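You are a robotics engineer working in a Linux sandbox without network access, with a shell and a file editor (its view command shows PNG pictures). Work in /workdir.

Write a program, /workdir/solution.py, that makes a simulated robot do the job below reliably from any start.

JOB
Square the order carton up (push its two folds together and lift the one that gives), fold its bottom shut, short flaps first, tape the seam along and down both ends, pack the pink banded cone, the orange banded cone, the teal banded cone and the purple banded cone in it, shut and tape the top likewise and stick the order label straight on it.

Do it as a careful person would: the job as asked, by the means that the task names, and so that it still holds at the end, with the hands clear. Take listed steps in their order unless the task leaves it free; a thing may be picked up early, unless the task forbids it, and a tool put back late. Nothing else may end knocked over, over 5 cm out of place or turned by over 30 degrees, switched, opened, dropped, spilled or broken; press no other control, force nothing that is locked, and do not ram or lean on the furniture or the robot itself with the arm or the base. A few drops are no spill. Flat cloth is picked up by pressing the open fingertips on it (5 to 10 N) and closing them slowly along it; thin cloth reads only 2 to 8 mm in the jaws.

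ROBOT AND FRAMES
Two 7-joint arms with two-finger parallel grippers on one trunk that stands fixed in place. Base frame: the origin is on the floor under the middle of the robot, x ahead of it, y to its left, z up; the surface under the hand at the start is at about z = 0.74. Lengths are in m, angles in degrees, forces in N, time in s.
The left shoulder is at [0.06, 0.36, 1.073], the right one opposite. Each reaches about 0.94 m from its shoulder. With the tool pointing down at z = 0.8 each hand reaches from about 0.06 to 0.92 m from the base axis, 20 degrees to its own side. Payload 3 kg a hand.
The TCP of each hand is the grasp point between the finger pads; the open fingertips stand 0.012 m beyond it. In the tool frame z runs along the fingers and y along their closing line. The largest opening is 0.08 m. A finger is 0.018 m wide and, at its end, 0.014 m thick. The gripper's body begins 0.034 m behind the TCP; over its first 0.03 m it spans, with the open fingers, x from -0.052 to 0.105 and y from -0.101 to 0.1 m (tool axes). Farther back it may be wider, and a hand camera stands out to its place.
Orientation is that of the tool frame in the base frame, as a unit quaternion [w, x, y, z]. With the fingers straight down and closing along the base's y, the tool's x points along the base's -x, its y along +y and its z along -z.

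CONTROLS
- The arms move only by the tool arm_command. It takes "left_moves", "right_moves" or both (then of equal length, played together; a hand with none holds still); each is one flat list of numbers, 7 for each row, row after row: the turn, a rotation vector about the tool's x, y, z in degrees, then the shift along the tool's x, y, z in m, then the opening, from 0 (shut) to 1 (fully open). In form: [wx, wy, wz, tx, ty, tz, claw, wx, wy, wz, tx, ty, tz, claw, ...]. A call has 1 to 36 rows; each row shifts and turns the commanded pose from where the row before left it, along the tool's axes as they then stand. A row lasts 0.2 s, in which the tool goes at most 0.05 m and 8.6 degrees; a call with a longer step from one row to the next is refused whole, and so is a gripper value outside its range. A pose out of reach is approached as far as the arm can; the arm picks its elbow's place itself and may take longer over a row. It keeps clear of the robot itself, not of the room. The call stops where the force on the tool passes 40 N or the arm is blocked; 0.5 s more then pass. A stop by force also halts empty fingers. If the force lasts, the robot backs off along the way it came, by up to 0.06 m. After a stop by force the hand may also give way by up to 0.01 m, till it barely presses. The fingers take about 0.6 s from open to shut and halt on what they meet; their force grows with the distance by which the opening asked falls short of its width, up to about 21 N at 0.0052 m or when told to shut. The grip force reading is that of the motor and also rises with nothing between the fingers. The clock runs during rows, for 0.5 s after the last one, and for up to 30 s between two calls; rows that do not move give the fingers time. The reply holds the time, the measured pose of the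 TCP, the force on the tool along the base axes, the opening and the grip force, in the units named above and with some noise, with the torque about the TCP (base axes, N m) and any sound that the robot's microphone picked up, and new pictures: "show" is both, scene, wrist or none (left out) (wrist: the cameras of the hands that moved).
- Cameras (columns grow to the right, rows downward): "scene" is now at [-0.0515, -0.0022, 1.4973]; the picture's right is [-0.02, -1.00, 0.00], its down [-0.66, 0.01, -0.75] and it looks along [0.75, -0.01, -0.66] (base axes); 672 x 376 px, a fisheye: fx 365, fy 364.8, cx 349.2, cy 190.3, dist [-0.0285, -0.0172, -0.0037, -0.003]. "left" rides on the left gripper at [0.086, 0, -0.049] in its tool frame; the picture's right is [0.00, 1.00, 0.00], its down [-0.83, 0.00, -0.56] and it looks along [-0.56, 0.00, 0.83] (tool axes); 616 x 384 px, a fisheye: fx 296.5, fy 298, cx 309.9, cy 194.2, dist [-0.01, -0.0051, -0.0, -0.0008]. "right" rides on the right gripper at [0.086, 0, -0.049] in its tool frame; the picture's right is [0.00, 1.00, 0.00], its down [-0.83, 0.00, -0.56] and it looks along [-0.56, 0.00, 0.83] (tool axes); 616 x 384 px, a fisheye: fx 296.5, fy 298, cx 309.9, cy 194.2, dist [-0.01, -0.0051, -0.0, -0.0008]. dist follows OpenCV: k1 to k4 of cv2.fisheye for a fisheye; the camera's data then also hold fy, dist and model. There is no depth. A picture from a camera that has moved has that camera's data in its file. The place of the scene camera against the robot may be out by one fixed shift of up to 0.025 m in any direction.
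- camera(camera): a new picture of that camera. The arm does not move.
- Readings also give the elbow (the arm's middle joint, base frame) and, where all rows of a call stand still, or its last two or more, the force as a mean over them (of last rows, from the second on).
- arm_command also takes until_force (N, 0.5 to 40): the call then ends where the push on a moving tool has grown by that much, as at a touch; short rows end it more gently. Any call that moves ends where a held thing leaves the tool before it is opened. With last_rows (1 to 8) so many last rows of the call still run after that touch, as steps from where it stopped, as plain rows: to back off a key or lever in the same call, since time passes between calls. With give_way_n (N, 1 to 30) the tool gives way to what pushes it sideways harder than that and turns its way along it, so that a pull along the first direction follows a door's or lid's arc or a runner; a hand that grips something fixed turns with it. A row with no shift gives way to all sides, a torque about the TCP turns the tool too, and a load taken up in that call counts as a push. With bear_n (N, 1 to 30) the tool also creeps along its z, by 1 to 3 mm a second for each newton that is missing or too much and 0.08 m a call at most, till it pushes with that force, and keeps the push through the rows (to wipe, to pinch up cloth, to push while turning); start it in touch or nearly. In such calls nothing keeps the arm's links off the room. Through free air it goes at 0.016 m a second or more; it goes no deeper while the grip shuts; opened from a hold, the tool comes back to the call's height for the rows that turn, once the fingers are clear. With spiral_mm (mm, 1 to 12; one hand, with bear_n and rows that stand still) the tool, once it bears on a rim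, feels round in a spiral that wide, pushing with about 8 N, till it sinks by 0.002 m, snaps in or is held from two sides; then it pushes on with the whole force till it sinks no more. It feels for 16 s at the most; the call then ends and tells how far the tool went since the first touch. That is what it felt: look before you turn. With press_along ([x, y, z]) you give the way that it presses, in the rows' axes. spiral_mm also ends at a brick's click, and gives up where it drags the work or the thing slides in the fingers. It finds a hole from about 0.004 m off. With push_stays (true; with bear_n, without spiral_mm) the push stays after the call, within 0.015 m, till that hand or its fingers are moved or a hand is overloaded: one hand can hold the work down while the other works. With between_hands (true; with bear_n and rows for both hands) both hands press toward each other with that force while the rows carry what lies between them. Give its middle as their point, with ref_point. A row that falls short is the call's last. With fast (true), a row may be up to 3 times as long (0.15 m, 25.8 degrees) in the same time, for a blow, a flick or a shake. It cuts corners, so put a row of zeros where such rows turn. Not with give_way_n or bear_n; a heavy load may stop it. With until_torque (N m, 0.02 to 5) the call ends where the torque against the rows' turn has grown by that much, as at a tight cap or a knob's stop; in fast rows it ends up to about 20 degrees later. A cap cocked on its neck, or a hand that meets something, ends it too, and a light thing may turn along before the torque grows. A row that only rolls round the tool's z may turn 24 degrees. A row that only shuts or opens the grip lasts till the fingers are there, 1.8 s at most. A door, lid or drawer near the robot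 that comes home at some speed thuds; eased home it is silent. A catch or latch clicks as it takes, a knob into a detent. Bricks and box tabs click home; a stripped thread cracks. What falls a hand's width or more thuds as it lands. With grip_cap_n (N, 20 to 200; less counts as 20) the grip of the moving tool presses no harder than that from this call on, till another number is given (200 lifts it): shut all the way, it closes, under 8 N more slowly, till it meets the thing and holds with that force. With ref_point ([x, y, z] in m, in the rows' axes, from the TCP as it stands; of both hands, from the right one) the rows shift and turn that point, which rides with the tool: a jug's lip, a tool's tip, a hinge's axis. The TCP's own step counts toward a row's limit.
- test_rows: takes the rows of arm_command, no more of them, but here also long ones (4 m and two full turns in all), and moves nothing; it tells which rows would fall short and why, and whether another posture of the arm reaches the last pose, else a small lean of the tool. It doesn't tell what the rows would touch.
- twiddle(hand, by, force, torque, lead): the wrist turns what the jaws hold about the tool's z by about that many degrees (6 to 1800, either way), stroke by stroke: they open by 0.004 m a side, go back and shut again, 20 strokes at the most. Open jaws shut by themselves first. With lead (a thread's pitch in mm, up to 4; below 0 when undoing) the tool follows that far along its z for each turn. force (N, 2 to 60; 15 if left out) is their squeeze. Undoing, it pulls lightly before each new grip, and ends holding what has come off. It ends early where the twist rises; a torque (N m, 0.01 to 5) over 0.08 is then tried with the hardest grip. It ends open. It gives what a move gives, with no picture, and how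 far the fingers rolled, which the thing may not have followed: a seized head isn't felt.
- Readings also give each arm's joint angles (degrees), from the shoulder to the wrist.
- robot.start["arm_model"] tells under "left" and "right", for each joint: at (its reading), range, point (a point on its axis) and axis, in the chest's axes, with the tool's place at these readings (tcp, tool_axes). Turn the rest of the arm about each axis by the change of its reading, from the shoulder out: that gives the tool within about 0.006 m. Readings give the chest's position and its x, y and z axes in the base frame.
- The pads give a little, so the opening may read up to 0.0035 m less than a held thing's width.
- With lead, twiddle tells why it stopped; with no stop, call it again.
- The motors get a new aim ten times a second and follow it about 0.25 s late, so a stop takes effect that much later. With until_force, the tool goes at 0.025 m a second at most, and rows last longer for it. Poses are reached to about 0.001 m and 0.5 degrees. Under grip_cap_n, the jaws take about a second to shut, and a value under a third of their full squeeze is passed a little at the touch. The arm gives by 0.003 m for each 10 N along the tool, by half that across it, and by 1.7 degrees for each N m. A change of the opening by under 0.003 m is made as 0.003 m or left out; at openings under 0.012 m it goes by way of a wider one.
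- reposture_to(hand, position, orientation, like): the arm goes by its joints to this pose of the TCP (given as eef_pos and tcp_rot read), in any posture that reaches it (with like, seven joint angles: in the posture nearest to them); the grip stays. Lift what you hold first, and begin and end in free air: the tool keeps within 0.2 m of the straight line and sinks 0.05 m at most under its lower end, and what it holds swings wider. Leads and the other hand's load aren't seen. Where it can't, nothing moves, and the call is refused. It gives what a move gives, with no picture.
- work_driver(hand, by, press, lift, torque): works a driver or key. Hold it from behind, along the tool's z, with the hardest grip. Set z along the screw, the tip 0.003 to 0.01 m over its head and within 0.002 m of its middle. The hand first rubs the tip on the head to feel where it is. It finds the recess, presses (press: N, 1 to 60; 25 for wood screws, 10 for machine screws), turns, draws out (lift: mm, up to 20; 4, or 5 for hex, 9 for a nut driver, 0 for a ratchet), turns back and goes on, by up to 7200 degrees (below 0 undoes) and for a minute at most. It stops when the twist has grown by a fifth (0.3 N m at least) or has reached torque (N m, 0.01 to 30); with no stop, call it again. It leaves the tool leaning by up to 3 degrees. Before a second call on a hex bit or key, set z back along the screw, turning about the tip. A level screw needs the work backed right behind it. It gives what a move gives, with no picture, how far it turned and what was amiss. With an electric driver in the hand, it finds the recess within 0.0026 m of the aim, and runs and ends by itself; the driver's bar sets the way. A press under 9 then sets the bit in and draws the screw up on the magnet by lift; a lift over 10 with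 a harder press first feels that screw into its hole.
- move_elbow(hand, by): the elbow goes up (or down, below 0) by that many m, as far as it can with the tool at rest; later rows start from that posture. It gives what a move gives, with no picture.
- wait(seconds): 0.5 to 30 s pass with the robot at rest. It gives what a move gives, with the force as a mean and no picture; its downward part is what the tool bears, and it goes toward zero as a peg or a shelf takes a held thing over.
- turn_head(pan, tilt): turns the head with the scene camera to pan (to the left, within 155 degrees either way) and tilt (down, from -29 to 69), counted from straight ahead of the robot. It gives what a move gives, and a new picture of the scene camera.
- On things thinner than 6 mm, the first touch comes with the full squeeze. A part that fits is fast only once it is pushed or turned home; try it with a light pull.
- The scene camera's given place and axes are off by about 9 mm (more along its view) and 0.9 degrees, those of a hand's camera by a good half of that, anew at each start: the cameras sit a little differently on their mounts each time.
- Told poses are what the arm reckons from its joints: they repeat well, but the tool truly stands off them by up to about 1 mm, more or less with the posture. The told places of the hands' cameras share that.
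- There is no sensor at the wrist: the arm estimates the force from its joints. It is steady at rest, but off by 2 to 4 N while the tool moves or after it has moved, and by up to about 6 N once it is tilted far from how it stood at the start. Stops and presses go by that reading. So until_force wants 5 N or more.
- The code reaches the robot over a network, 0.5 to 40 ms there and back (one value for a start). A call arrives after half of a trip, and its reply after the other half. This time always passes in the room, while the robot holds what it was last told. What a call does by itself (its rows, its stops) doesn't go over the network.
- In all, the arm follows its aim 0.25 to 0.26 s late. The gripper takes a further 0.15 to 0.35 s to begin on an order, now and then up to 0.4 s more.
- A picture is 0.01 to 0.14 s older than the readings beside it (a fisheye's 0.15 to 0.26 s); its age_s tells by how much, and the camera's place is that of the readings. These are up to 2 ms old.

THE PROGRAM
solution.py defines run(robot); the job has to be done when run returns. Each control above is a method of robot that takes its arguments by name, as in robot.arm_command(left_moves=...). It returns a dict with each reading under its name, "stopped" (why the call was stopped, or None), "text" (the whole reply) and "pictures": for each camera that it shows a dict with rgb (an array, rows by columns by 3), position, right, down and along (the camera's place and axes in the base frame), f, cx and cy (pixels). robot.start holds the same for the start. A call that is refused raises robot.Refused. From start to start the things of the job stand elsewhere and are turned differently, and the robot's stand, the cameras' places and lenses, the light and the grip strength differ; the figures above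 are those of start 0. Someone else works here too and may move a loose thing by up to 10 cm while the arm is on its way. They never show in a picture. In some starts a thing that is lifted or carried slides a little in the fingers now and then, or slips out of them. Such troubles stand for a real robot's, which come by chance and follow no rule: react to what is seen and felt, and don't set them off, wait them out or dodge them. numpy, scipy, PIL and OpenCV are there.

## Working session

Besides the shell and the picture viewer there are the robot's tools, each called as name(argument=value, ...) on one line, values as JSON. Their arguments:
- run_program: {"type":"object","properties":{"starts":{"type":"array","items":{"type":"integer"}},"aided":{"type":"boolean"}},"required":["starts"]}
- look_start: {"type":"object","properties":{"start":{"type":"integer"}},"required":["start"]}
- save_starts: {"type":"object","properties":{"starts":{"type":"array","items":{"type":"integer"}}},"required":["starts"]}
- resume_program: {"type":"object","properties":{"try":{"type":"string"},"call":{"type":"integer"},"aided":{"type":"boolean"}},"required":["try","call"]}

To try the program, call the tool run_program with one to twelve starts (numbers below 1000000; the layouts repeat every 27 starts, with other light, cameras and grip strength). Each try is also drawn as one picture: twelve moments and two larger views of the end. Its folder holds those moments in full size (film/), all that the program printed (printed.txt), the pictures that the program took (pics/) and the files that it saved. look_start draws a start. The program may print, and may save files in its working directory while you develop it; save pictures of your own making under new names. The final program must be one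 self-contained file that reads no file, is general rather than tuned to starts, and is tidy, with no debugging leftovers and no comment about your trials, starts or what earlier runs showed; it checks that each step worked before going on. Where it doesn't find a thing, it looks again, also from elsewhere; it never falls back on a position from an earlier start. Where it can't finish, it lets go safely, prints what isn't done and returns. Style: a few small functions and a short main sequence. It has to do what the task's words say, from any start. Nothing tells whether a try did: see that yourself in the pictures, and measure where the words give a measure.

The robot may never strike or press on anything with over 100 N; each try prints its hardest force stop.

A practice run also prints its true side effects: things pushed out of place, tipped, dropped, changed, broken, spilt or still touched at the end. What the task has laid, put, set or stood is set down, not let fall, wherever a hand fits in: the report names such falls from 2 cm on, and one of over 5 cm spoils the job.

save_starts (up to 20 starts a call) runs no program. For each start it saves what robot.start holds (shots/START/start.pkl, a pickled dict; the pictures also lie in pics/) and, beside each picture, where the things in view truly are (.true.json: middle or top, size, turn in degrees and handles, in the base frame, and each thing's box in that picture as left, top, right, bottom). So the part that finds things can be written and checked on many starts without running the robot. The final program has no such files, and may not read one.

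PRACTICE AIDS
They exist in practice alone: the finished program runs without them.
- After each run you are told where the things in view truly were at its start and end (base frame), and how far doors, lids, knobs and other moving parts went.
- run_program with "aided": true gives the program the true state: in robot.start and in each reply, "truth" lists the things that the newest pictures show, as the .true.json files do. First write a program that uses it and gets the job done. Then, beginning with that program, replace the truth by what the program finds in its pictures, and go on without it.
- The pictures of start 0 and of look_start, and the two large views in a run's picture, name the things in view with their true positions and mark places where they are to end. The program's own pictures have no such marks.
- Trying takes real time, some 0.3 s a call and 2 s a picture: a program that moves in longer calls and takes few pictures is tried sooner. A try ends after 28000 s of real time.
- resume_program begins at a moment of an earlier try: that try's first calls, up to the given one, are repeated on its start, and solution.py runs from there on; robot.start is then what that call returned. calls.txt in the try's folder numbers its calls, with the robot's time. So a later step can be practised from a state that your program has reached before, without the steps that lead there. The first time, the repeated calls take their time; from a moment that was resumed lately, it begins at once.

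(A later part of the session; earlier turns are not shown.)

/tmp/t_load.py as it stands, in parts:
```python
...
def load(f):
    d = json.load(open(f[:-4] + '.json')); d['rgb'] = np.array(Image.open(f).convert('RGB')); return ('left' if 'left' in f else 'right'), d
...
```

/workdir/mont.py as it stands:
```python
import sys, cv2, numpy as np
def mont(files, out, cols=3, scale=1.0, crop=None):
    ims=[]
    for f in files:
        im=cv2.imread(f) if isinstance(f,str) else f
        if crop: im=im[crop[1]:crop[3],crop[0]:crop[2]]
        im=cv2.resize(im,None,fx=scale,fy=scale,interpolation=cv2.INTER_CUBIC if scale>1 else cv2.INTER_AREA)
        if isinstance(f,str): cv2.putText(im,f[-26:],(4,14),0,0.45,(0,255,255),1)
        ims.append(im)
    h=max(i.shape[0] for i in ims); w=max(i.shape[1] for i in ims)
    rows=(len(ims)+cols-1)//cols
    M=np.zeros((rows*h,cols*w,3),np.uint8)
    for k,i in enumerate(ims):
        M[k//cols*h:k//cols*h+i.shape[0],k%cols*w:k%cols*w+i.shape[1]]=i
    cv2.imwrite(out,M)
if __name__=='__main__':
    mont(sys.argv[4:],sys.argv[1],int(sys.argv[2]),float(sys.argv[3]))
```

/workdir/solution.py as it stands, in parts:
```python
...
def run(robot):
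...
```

View /workdir/runs/136_start5021/film.png

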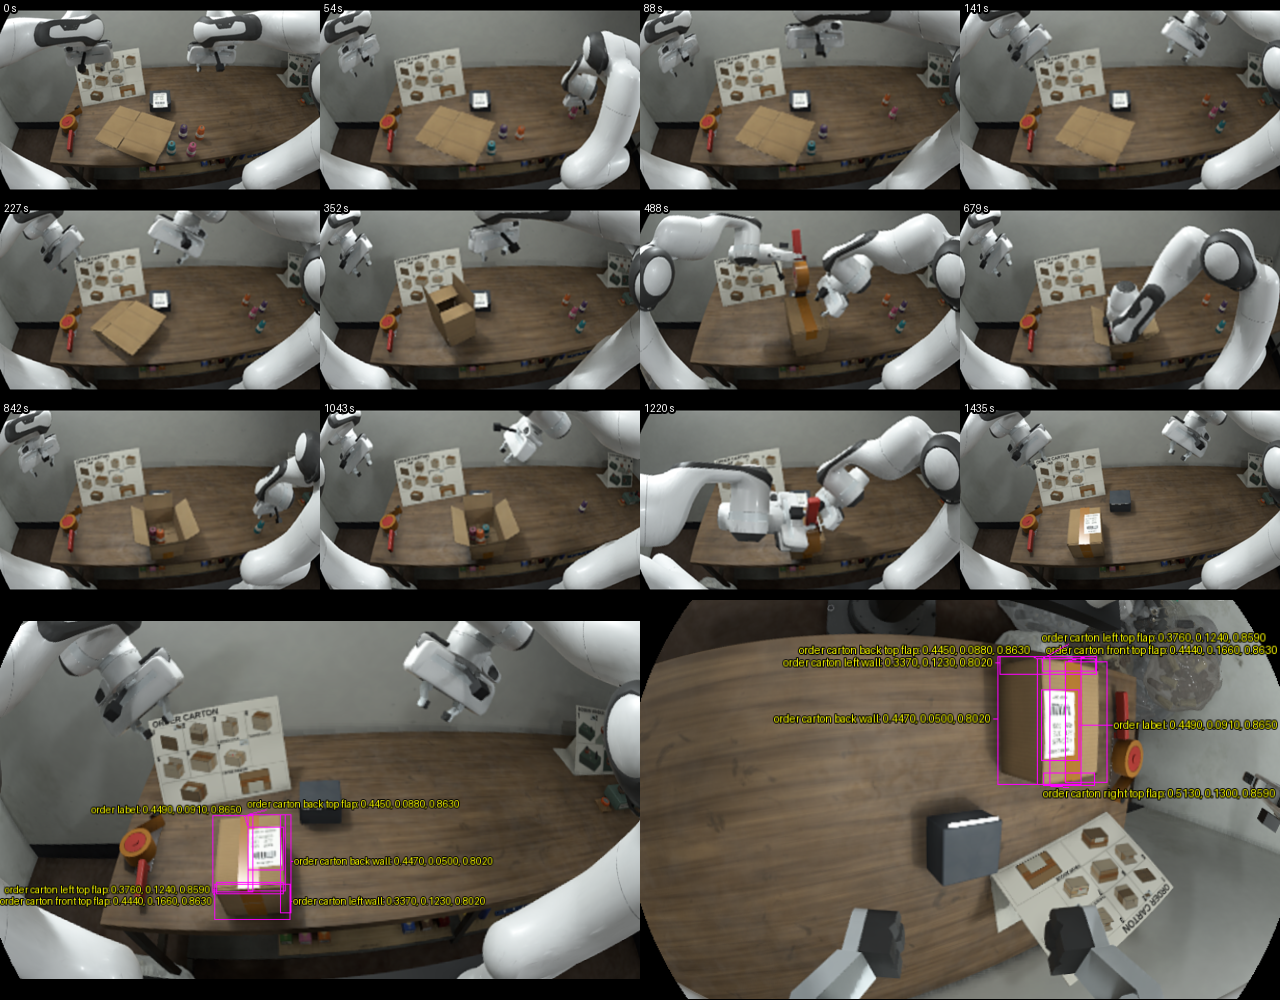

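View /tmp/m.png

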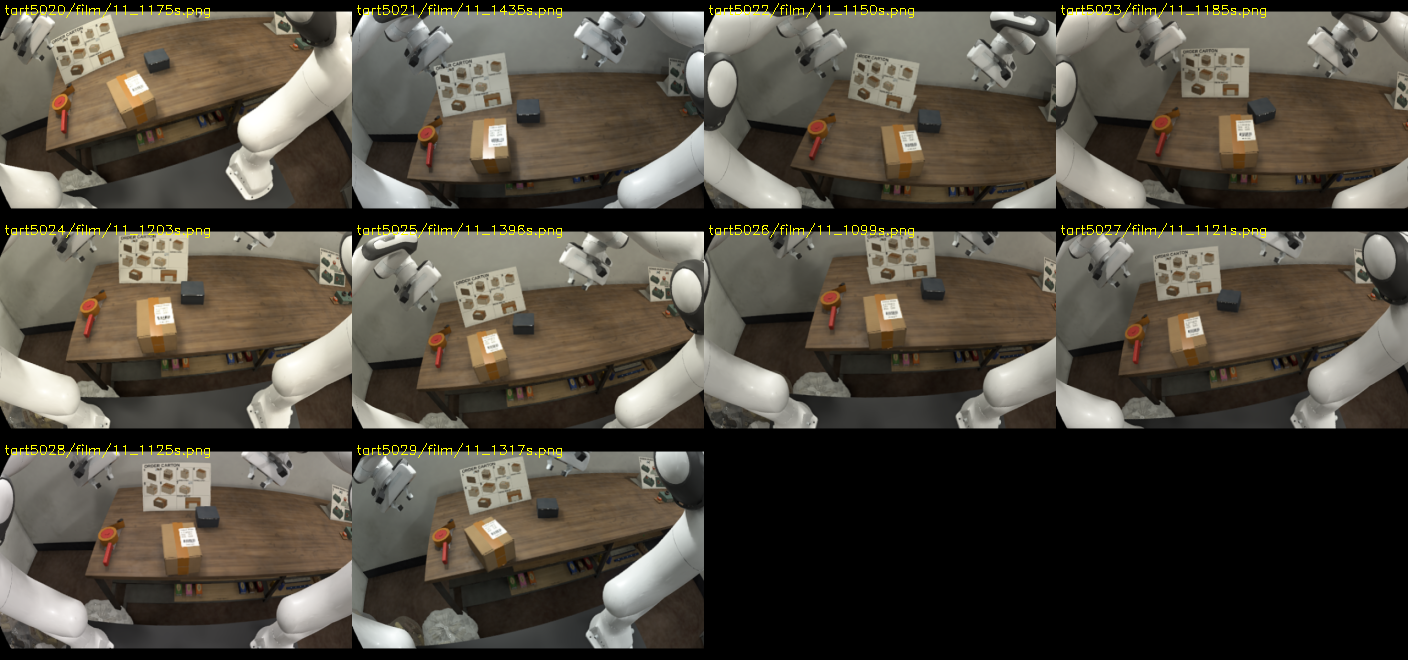

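```bash
cd /workdir; for d in runs/136_*; do echo $d $(ls $d/pics/*.png | wc -l); done; python3 - <<'E'
import glob,json,numpy as np
for s in (5020,5021,5022,5023,5024,5025,5026,5027,5028,5029):
    o=[]
    for f in sorted(glob.glob('/workdir/runs/136_start%d/pics/*.json'%s)):
        if 'true' in f or '/000_' in f: continue
        d=json.load(open(f)); n=f.split('/')[-1][:-5]; p=d['position']
        o.append('%s%s(%.0f,%.0f,%.0f)'%(n.split('_')[0],n.split('_')[1][0],p[0]*100,p[1]*100,p[2]*100))
    if s in (5021,5025,5029,5028): print(s,' '.join(o),'\n')
E
```

```text
runs/136_start5020 91
runs/136_start5021 133
runs/136_start5022 91
runs/136_start5023 93
runs/136_start5024 93
runs/136_start5025 129
runs/136_start5026 87
runs/136_start5027 89
runs/136_start5028 89
runs/136_start5029 108
5021 008l(43,25,127) 010r(43,-25,127) 014l(55,42,120) 016r(50,-12,116) 020l(50,12,116) 022r(55,-42,120) 030r(25,-17,93) 050r(38,-31,93) 069r(27,-8,93) 088r(36,-15,93) 107l(41,31,125) 109r(41,-13,125) 128l(41,33,125) 130r(41,-11,125) 156l(41,33,125) 158r(41,-11,125) 177l(42,29,125) 179r(42,-15,125) 202l(44,32,125) 204r(44,-12,125) 210l(44,32,125) 212r(44,-12,125) 226l(44,32,125) 228r(44,-12,125) 234l(44,33,125) 236r(44,-11,125) 253l(36,16,125) 255r(36,-28,125) 261l(36,15,125) 263r(36,-29,125) 270l(36,15,125) 272r(36,-29,125) 291l(36,15,125) 296l(44,23,125) 303l(64,48,105) 314l(41,14,111) 345l(55,47,113) 355l(37,16,125) 357r(37,-28,125) 364l(24,1,102) 370l(63,6,102) 376l(37,16,125) 378r(37,-28,125) 396l(35,17,125) 398r(35,-27,125) 415l(35,17,125) 417r(35,-27,125) 423r(53,-69,91) 438r(43,-10,119) 441r(43,-0,119) 447r(64,-68,93) 462r(43,-10,119) 465r(43,0,119) 471r(42,-68,94) 481r(43,-10,119) 484r(43,0,119) 491l(43,25,127) 493r(43,-25,127) 496l(55,42,120) 498r(50,-12,116) 501l(50,12,116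) 503r(55,-42,120) 509l(35,17,125) 512r(35,-27,125) 519l(43,25,127) 521r(43,-25,127) 524l(55,42,120) 526r(50,-12,116) 529l(50,12,116) 531r(55,-42,120) 536r(41,-67,112) 539r(41,-57,112) 546r(32,-59,93) 561l(35,17,125) 563r(35,-27,125) 569r(53,-68,94) 579r(43,-10,119) 582r(43,0,119) 589l(43,25,127) 591r(43,-25,127) 594l(55,42,120) 596r(50,-12,116) 599l(50,12,116) 601r(55,-42,120) 607l(35,17,125) 609r(35,-27,125) 617l(43,25,127) 619r(43,-25,127) 622l(55,42,120) 624r(50,-12,116) 627l(50,12,116) 629r(55,-42,120) 634r(53,-67,112) 637r(53,-57,112) 643r(45,-55,93) 659l(35,17,125) 661r(35,-27,125) 667r(43,-68,94) 682r(43,-10,119) 685r(43,0,119) 691r(57,-76,96) 705r(43,-10,119) 708r(43,0,119) 715l(35,17,125) 717r(35,-27,125) 723l(35,17,125) 725r(35,-27,125) 737l(35,17,125) 739r(35,-27,125) 757l(35,17,125) 762l(43,25,125) 768l(64,48,105) 778l(40,16,104) 808l(55,47,113) 818l(35,17,125) 820r(35,-27,125) 827l(23,2,94) 833l(61,7,94) 839l(35,17,125) 841r(35,-27,125) 855l(37,35,125) 857r(37,-9,125) 863r(47,-12,96) 871r(48,-12,105) 876l(37,35,125) 881l(45,43,125) 906l(37,35,125) 908r(37,-9,125) 915l(37,31,125) 917r(37,-13,125) 

5025 008l(43,25,127) 010r(43,-25,127) 014l(55,42,120) 016r(50,-12,116) 020l(50,12,116) 022r(55,-42,120) 030r(41,-17,93) 043l(43,25,127) 046r(43,-25,127) 049l(55,42,120) 051r(50,-12,116) 055l(50,12,116) 057r(55,-42,120) 063r(50,-22,112) 066r(50,-12,112) 074r(41,-17,93) 087l(43,25,127) 090r(43,-25,127) 093l(55,42,120) 095r(50,-12,116) 099l(50,12,116) 101r(55,-42,120) 107r(51,-36,112) 110r(51,-26,112) 118r(42,-30,93) 135r(55,-30,93) 153r(50,-12,93) 166l(43,25,127) 168r(43,-25,127) 171l(55,42,120) 173r(50,-12,116) 177l(50,12,116) 179r(55,-42,120) 184r(59,-24,112) 188r(59,-14,112) 194r(50,-19,93) 211r(75,0,88) 224l(43,25,127) 226r(43,-25,127) 229l(55,42,120) 231r(50,-12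,116) 234l(50,12,116) 237r(55,-42,120) 243r(75,-57,113) 246r(78,-49,112) 254r(67,-51,93) 270l(58,36,125) 272r(58,-8,125) 291l(49,24,125) 293r(49,-20,125) 316l(49,24,125) 318r(49,-20,125) 337l(48,28,125) 339r(49,-16,125) 361l(48,28,125) 363r(48,-16,125) 370l(48,28,125) 372r(48,-16,125) 385l(49,28,125) 387r(49,-16,125) 393l(48,28,125) 395r(48,-16,125) 411l(48,28,125) 413r(48,-16,125) 419l(48,28,125) 421r(48,-16,125) 428l(48,28,125) 430r(48,-16,125) 449l(48,28,125) 454l(56,36,125) 460l(84,41,105) 471l(49,26,111) 505l(75,41,113) 516l(48,28,125) 518r(48,-16,125) 524l(35,9,102) 530l(72,21,102) 536l(48,28,125) 538r(48,-16,125) 555l(47,29,125) 557r(48,-15,125) 573l(48,28,125) 575r(48,-16,125) 592l(48,28,125) 594r(48,-16,125) 600r(59,-79,91) 615r(55,1,119) 618r(55,11,119) 624r(55,-68,93) 639r(55,1,119) 642r(55,11,119) 648r(77,-67,94) 663r(55,1,119) 666r(55,11,119) 672r(65,-66,96) 686r(55,1,119) 689r(55,11,119) 695l(47,28,125) 698r(47,-16,125) 704l(47,28,125) 706r(47,-16,125) 718l(47,28,125) 720r(48,-16,125) 739l(47,28,125) 744l(55,36,125) 750l(84,41,105) 762l(84,41,105) 765l(79,34,105) 776l(50,26,103) 809l(75,40,113) 819l(48,29,125) 821r(48,-16,125) 827l(34,11,94) 833l(72,21,94) 839l(48,29,125) 841r(48,-16,125) 856l(49,34,125) 858r(49,-11,125) 864r(59,-13,96) 871r(60,-13,105) 876l(49,34,125) 881l(57,42,125) 908l(49,34,125) 910r(49,-10,125) 916l(49,30,125) 918r(50,-14,125) 

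5028 008l(43,25,127) 010r(43,-25,127) 014l(55,42,120) 016r(50,-12,116) 020l(50,12,116) 022r(55,-42,120) 030r(39,-19,93) 050r(44,-29,93) 069r(36,-12,93) 088r(50,-11,93) 106l(46,33,125) 108r(46,-10,125) 129l(45,18,125) 131r(45,-26,125) 156l(45,18,125) 158r(45,-26,125) 178l(47,26,125) 180r(47,-18,125) 204l(49,25,125) 206r(49,-19,125) 212l(49,25,125) 215r(49,-19,125) 228l(49,25,125) 230r(49,-19,125) 237l(49,25,125) 239r(49,-19,125) 255l(46,25,125) 257r(47,-19,125) 263l(46,24,125) 266r(47,-20,125) 272l(46,24,125) 274r(46,-19,125) 294l(46,25,125) 300l(54,33,125) 306l(72,37,105) 317l(49,23,111) 349l(63,37,113) 360l(47,26,125) 362r(47,-18,125) 368l(34,7,102) 375l(72,18,102) 381l(47,25,125) 383r(48,-18,125) 400l(44,19,125) 402r(44,-25,125) 420l(43,19,125) 422r(44,-25,125) 428r(53,-69,91) 443r(51,-8,119) 446r(51,2,119) 452r(46,-76,93) 467r(51,-8,119) 470r(52,2,119) 476r(57,-77,94) 491r(52,-8,119) 494r(52,2,119) 500r(64,-66,96) 515r(51,-8,119) 518r(52,2,119) 524l(43,19,125) 526r(43,-25,125) 532l(43,19,125) 534r(44,-25,125) 547l(43,19,125) 549r(43,-25,125) 567l(43,19,125) 572l(51,27,125) 578l(72,37,105) 589l(49,18,104) 620l(63,37,113) 630l(43,19,125) 632r(43,-25,125) 638l(31,4,94) 644l(70,9,94) 651l(43,19,125) 653r(43,-25,125) 667l(44,22,125) 669r(44,-22,125) 675r(58,-24,96) 683r(59,-24,105) 688l(44,22,125) 693l(52,30,125) 719l(44,22,125) 721r(44,-22,125) 728l(44,19,125) 730r(44,-25,125) 

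5029 008l(43,25,127) 010r(43,-25,127) 014l(55,42,120) 016r(50,-12,116) 020l(50,12,116) 022r(55,-42,120) 031l(51,35,127) 033r(51,-35,127) 037l(63,52,120) 039r(58,-22,116) 043l(58,22,116) 045r(63,-52,120) 052r(57,-45,93) 071r(47,-25,93) 085l(43,25,127) 087r(43,-25,127) 091l(55,42,120) 093r(50,-12,116) 097l(50,12,116) 099r(55,-42,120) 105r(64,-58,112) 108r(64,-48,112) 116r(56,-56,93) 134r(55,-28,93) 151r(78,-23,88) 170l(57,20,125) 172r(58,-24,125) 189l(52,13,125) 192r(52,-31,125) 216l(52,14,125) 218r(53,-31,125) 237l(53,23,125) 239r(53,-21,125) 263l(53,23,125) 265r(53,-21,125) 271l(53,23,125) 273r(53,-22,125) 287l(52,23,125) 289r(53,-21,125) 295l(53,23,125) 297r(53,-21,125) 314l(51,23,125) 316r(51,-21,125) 322l(51,23,125) 324r(52,-21,125) 330l(51,23,125) 332r(52,-21,125) 354l(51,23,125) 359l(59,31,125) 365l(84,25,105) 376l(52,20,111) 407l(75,25,113) 417l(52,23,125) 419r(52,-21,125) 426l(38,3,102) 432l(75,16,102) 439l(52,23,125) 441r(52,-21,125) 456l(53,21,125) 458r(53,-23,125) 475l(52,7,125) 477r(52,-37,125) 493l(51,23,125) 495r(51,-21,125) 513l(51,23,125) 515r(51,-21,125) 521r(73,-79,91) 536r(59,-5,119) 539r(59,5,119) 545r(62,-78,93) 560r(59,-5,119) 563r(59,5,119) 569r(69,-67,94) 584r(59,-5,119) 587r(59,5,119) 593r(57,-66,96) 608r(59,-5,119) 611r(59,5,119) 617l(51,23,125) 619r(51,-22,125) 625l(51,23,125) 627r(51,-22,125) 640l(51,23,125) 642r(51,-21,125) 661l(51,23,125) 666l(59,31,125) 673l(84,25,105) 685l(84,25,105) 688l(83,24,105) 698l(51,20,104) 729l(75,25,113) 740l(51,23,125) 742r(51,-21,125) 748l(38,2,94) 754l(74,17,94) 760l(51,23,125) 762r(52,-21,125) 768r(60,-39,96) 775r(61,-39,105) 780l(51,23,125) 786l(59,31,125) 813l(51,23,125) 815r(52,-21,125) 821l(53,19,125) 823r(53,-25,125) 
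```

```bash
cd /workdir; R=runs/136_start; python3 mont.py /tmp/m.png 4 0.6 ${R}5021/pics/{536_right,634_right}.png ${R}5025/pics/{063_right,107_right,184_right,243_right,750_left,762_left,765_left}.png ${R}5029/pics/{105_right,673_left,685_left}.png
python3 - <<'E'
import glob,json,subprocess
F=[]
for s in range(5020,5030):
    P=[f for f in sorted(glob.glob('/workdir/runs/136_start%d/pics/*right.json'%s)) if 'true' not in f and '/000_' not in f]
    over=[f for f in P if abs(json.load(open(f))['position'][2]-1.19)<.006 and json.load(open(f))['position'][1]>-.2]
    surveys=sum(abs(json.load(open(f))['position'][2]-1.27)<.006 for f in P)
    print(s,'surveys',surveys); F.append(over[-1][:-5]+'.png')
subprocess.run(['python3','mont.py','/tmp/m2.png','4','0.6']+F)
E
python3 -m pyflakes solution.py 2>/dev/null | head; grep -nE "open\(|pickle|truth|print\(|import " solution.py
```

```text
5020 surveys 1
5021 surveys 5
5022 surveys 1
5023 surveys 1
5024 surveys 1
5025 surveys 5
5026 surveys 1
5027 surveys 1
5028 surveys 1
5029 surveys 3
2:import re
3:from collections import namedtuple
4:from contextlib import suppress
5:from functools import reduce
6:from itertools import combinations, product
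8:import cv2
9:import numpy as np
10:from scipy import ndimage
11:from scipy.spatial.transform import Rotation
823:def footprint(points):
1001:BOX = footprint(corners(90, 0))
1028:    thin, wide = (Spot(0, 0, 90 - diagonal(angle)[1], 0).place(footprint(corners(angle, 0))) for angle in (22, 125))
1208:    way = room.route(footprint(corners(angle, 0)), hanging, goal)
1622:    print("The %s cone slipped into the carton and could not be set down anew." % colour)
1735:            print("Stopped: %s. Not done: %s." % (trouble, ", ".join(name for name, _ in STEPS[number:])))
```

View /tmp/m.png

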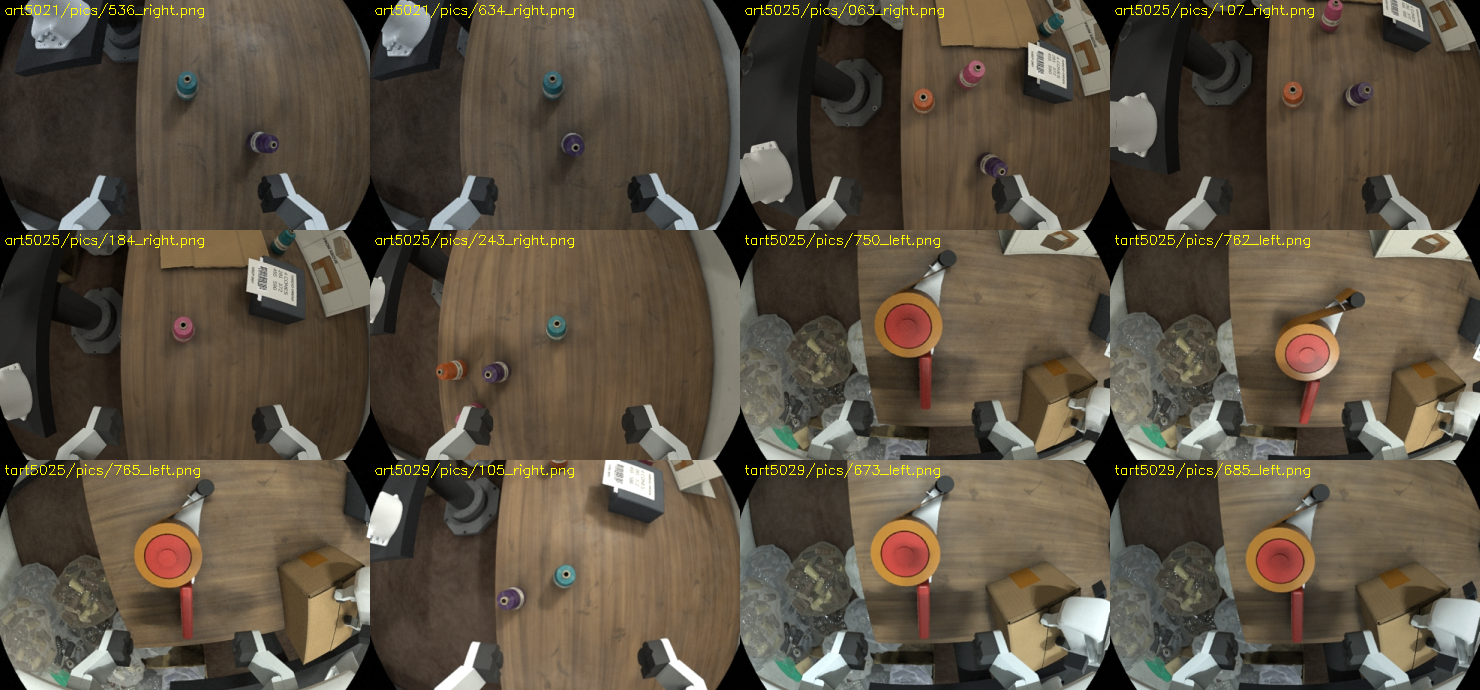

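View /tmp/m2.png

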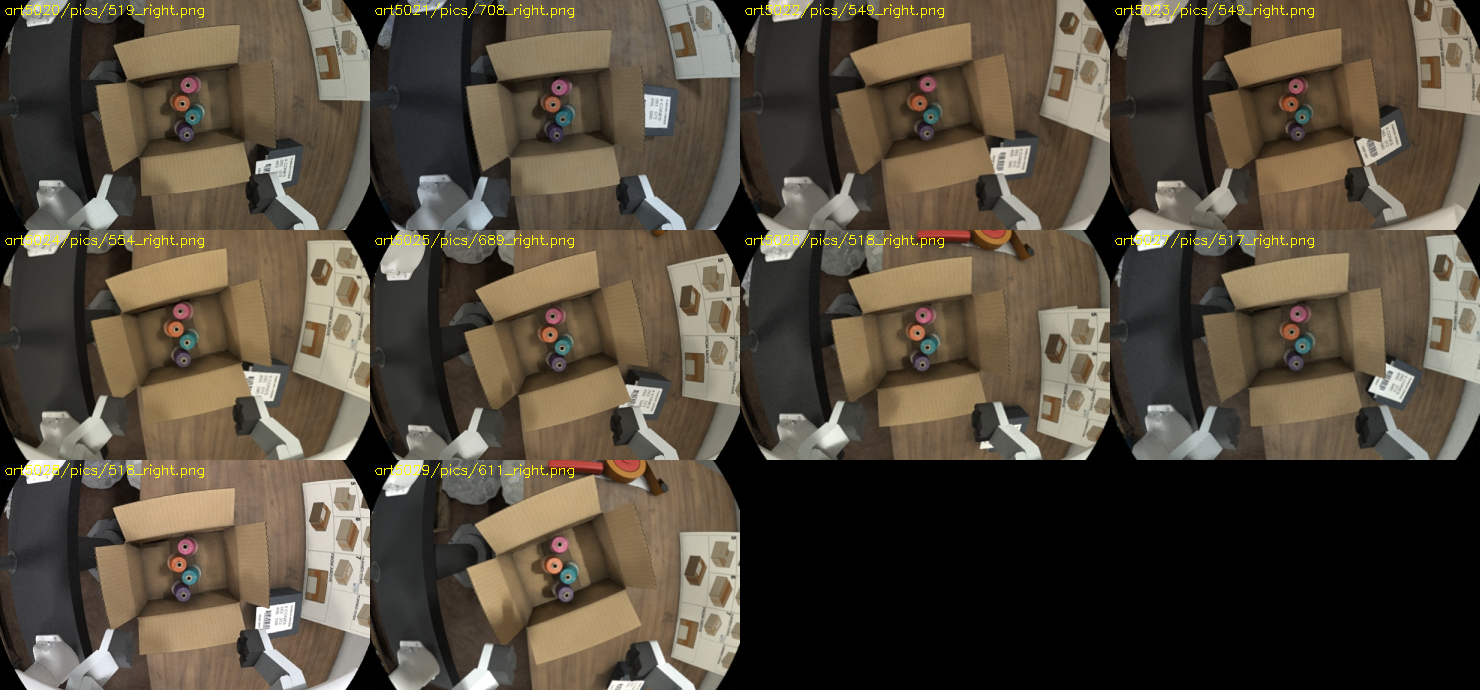

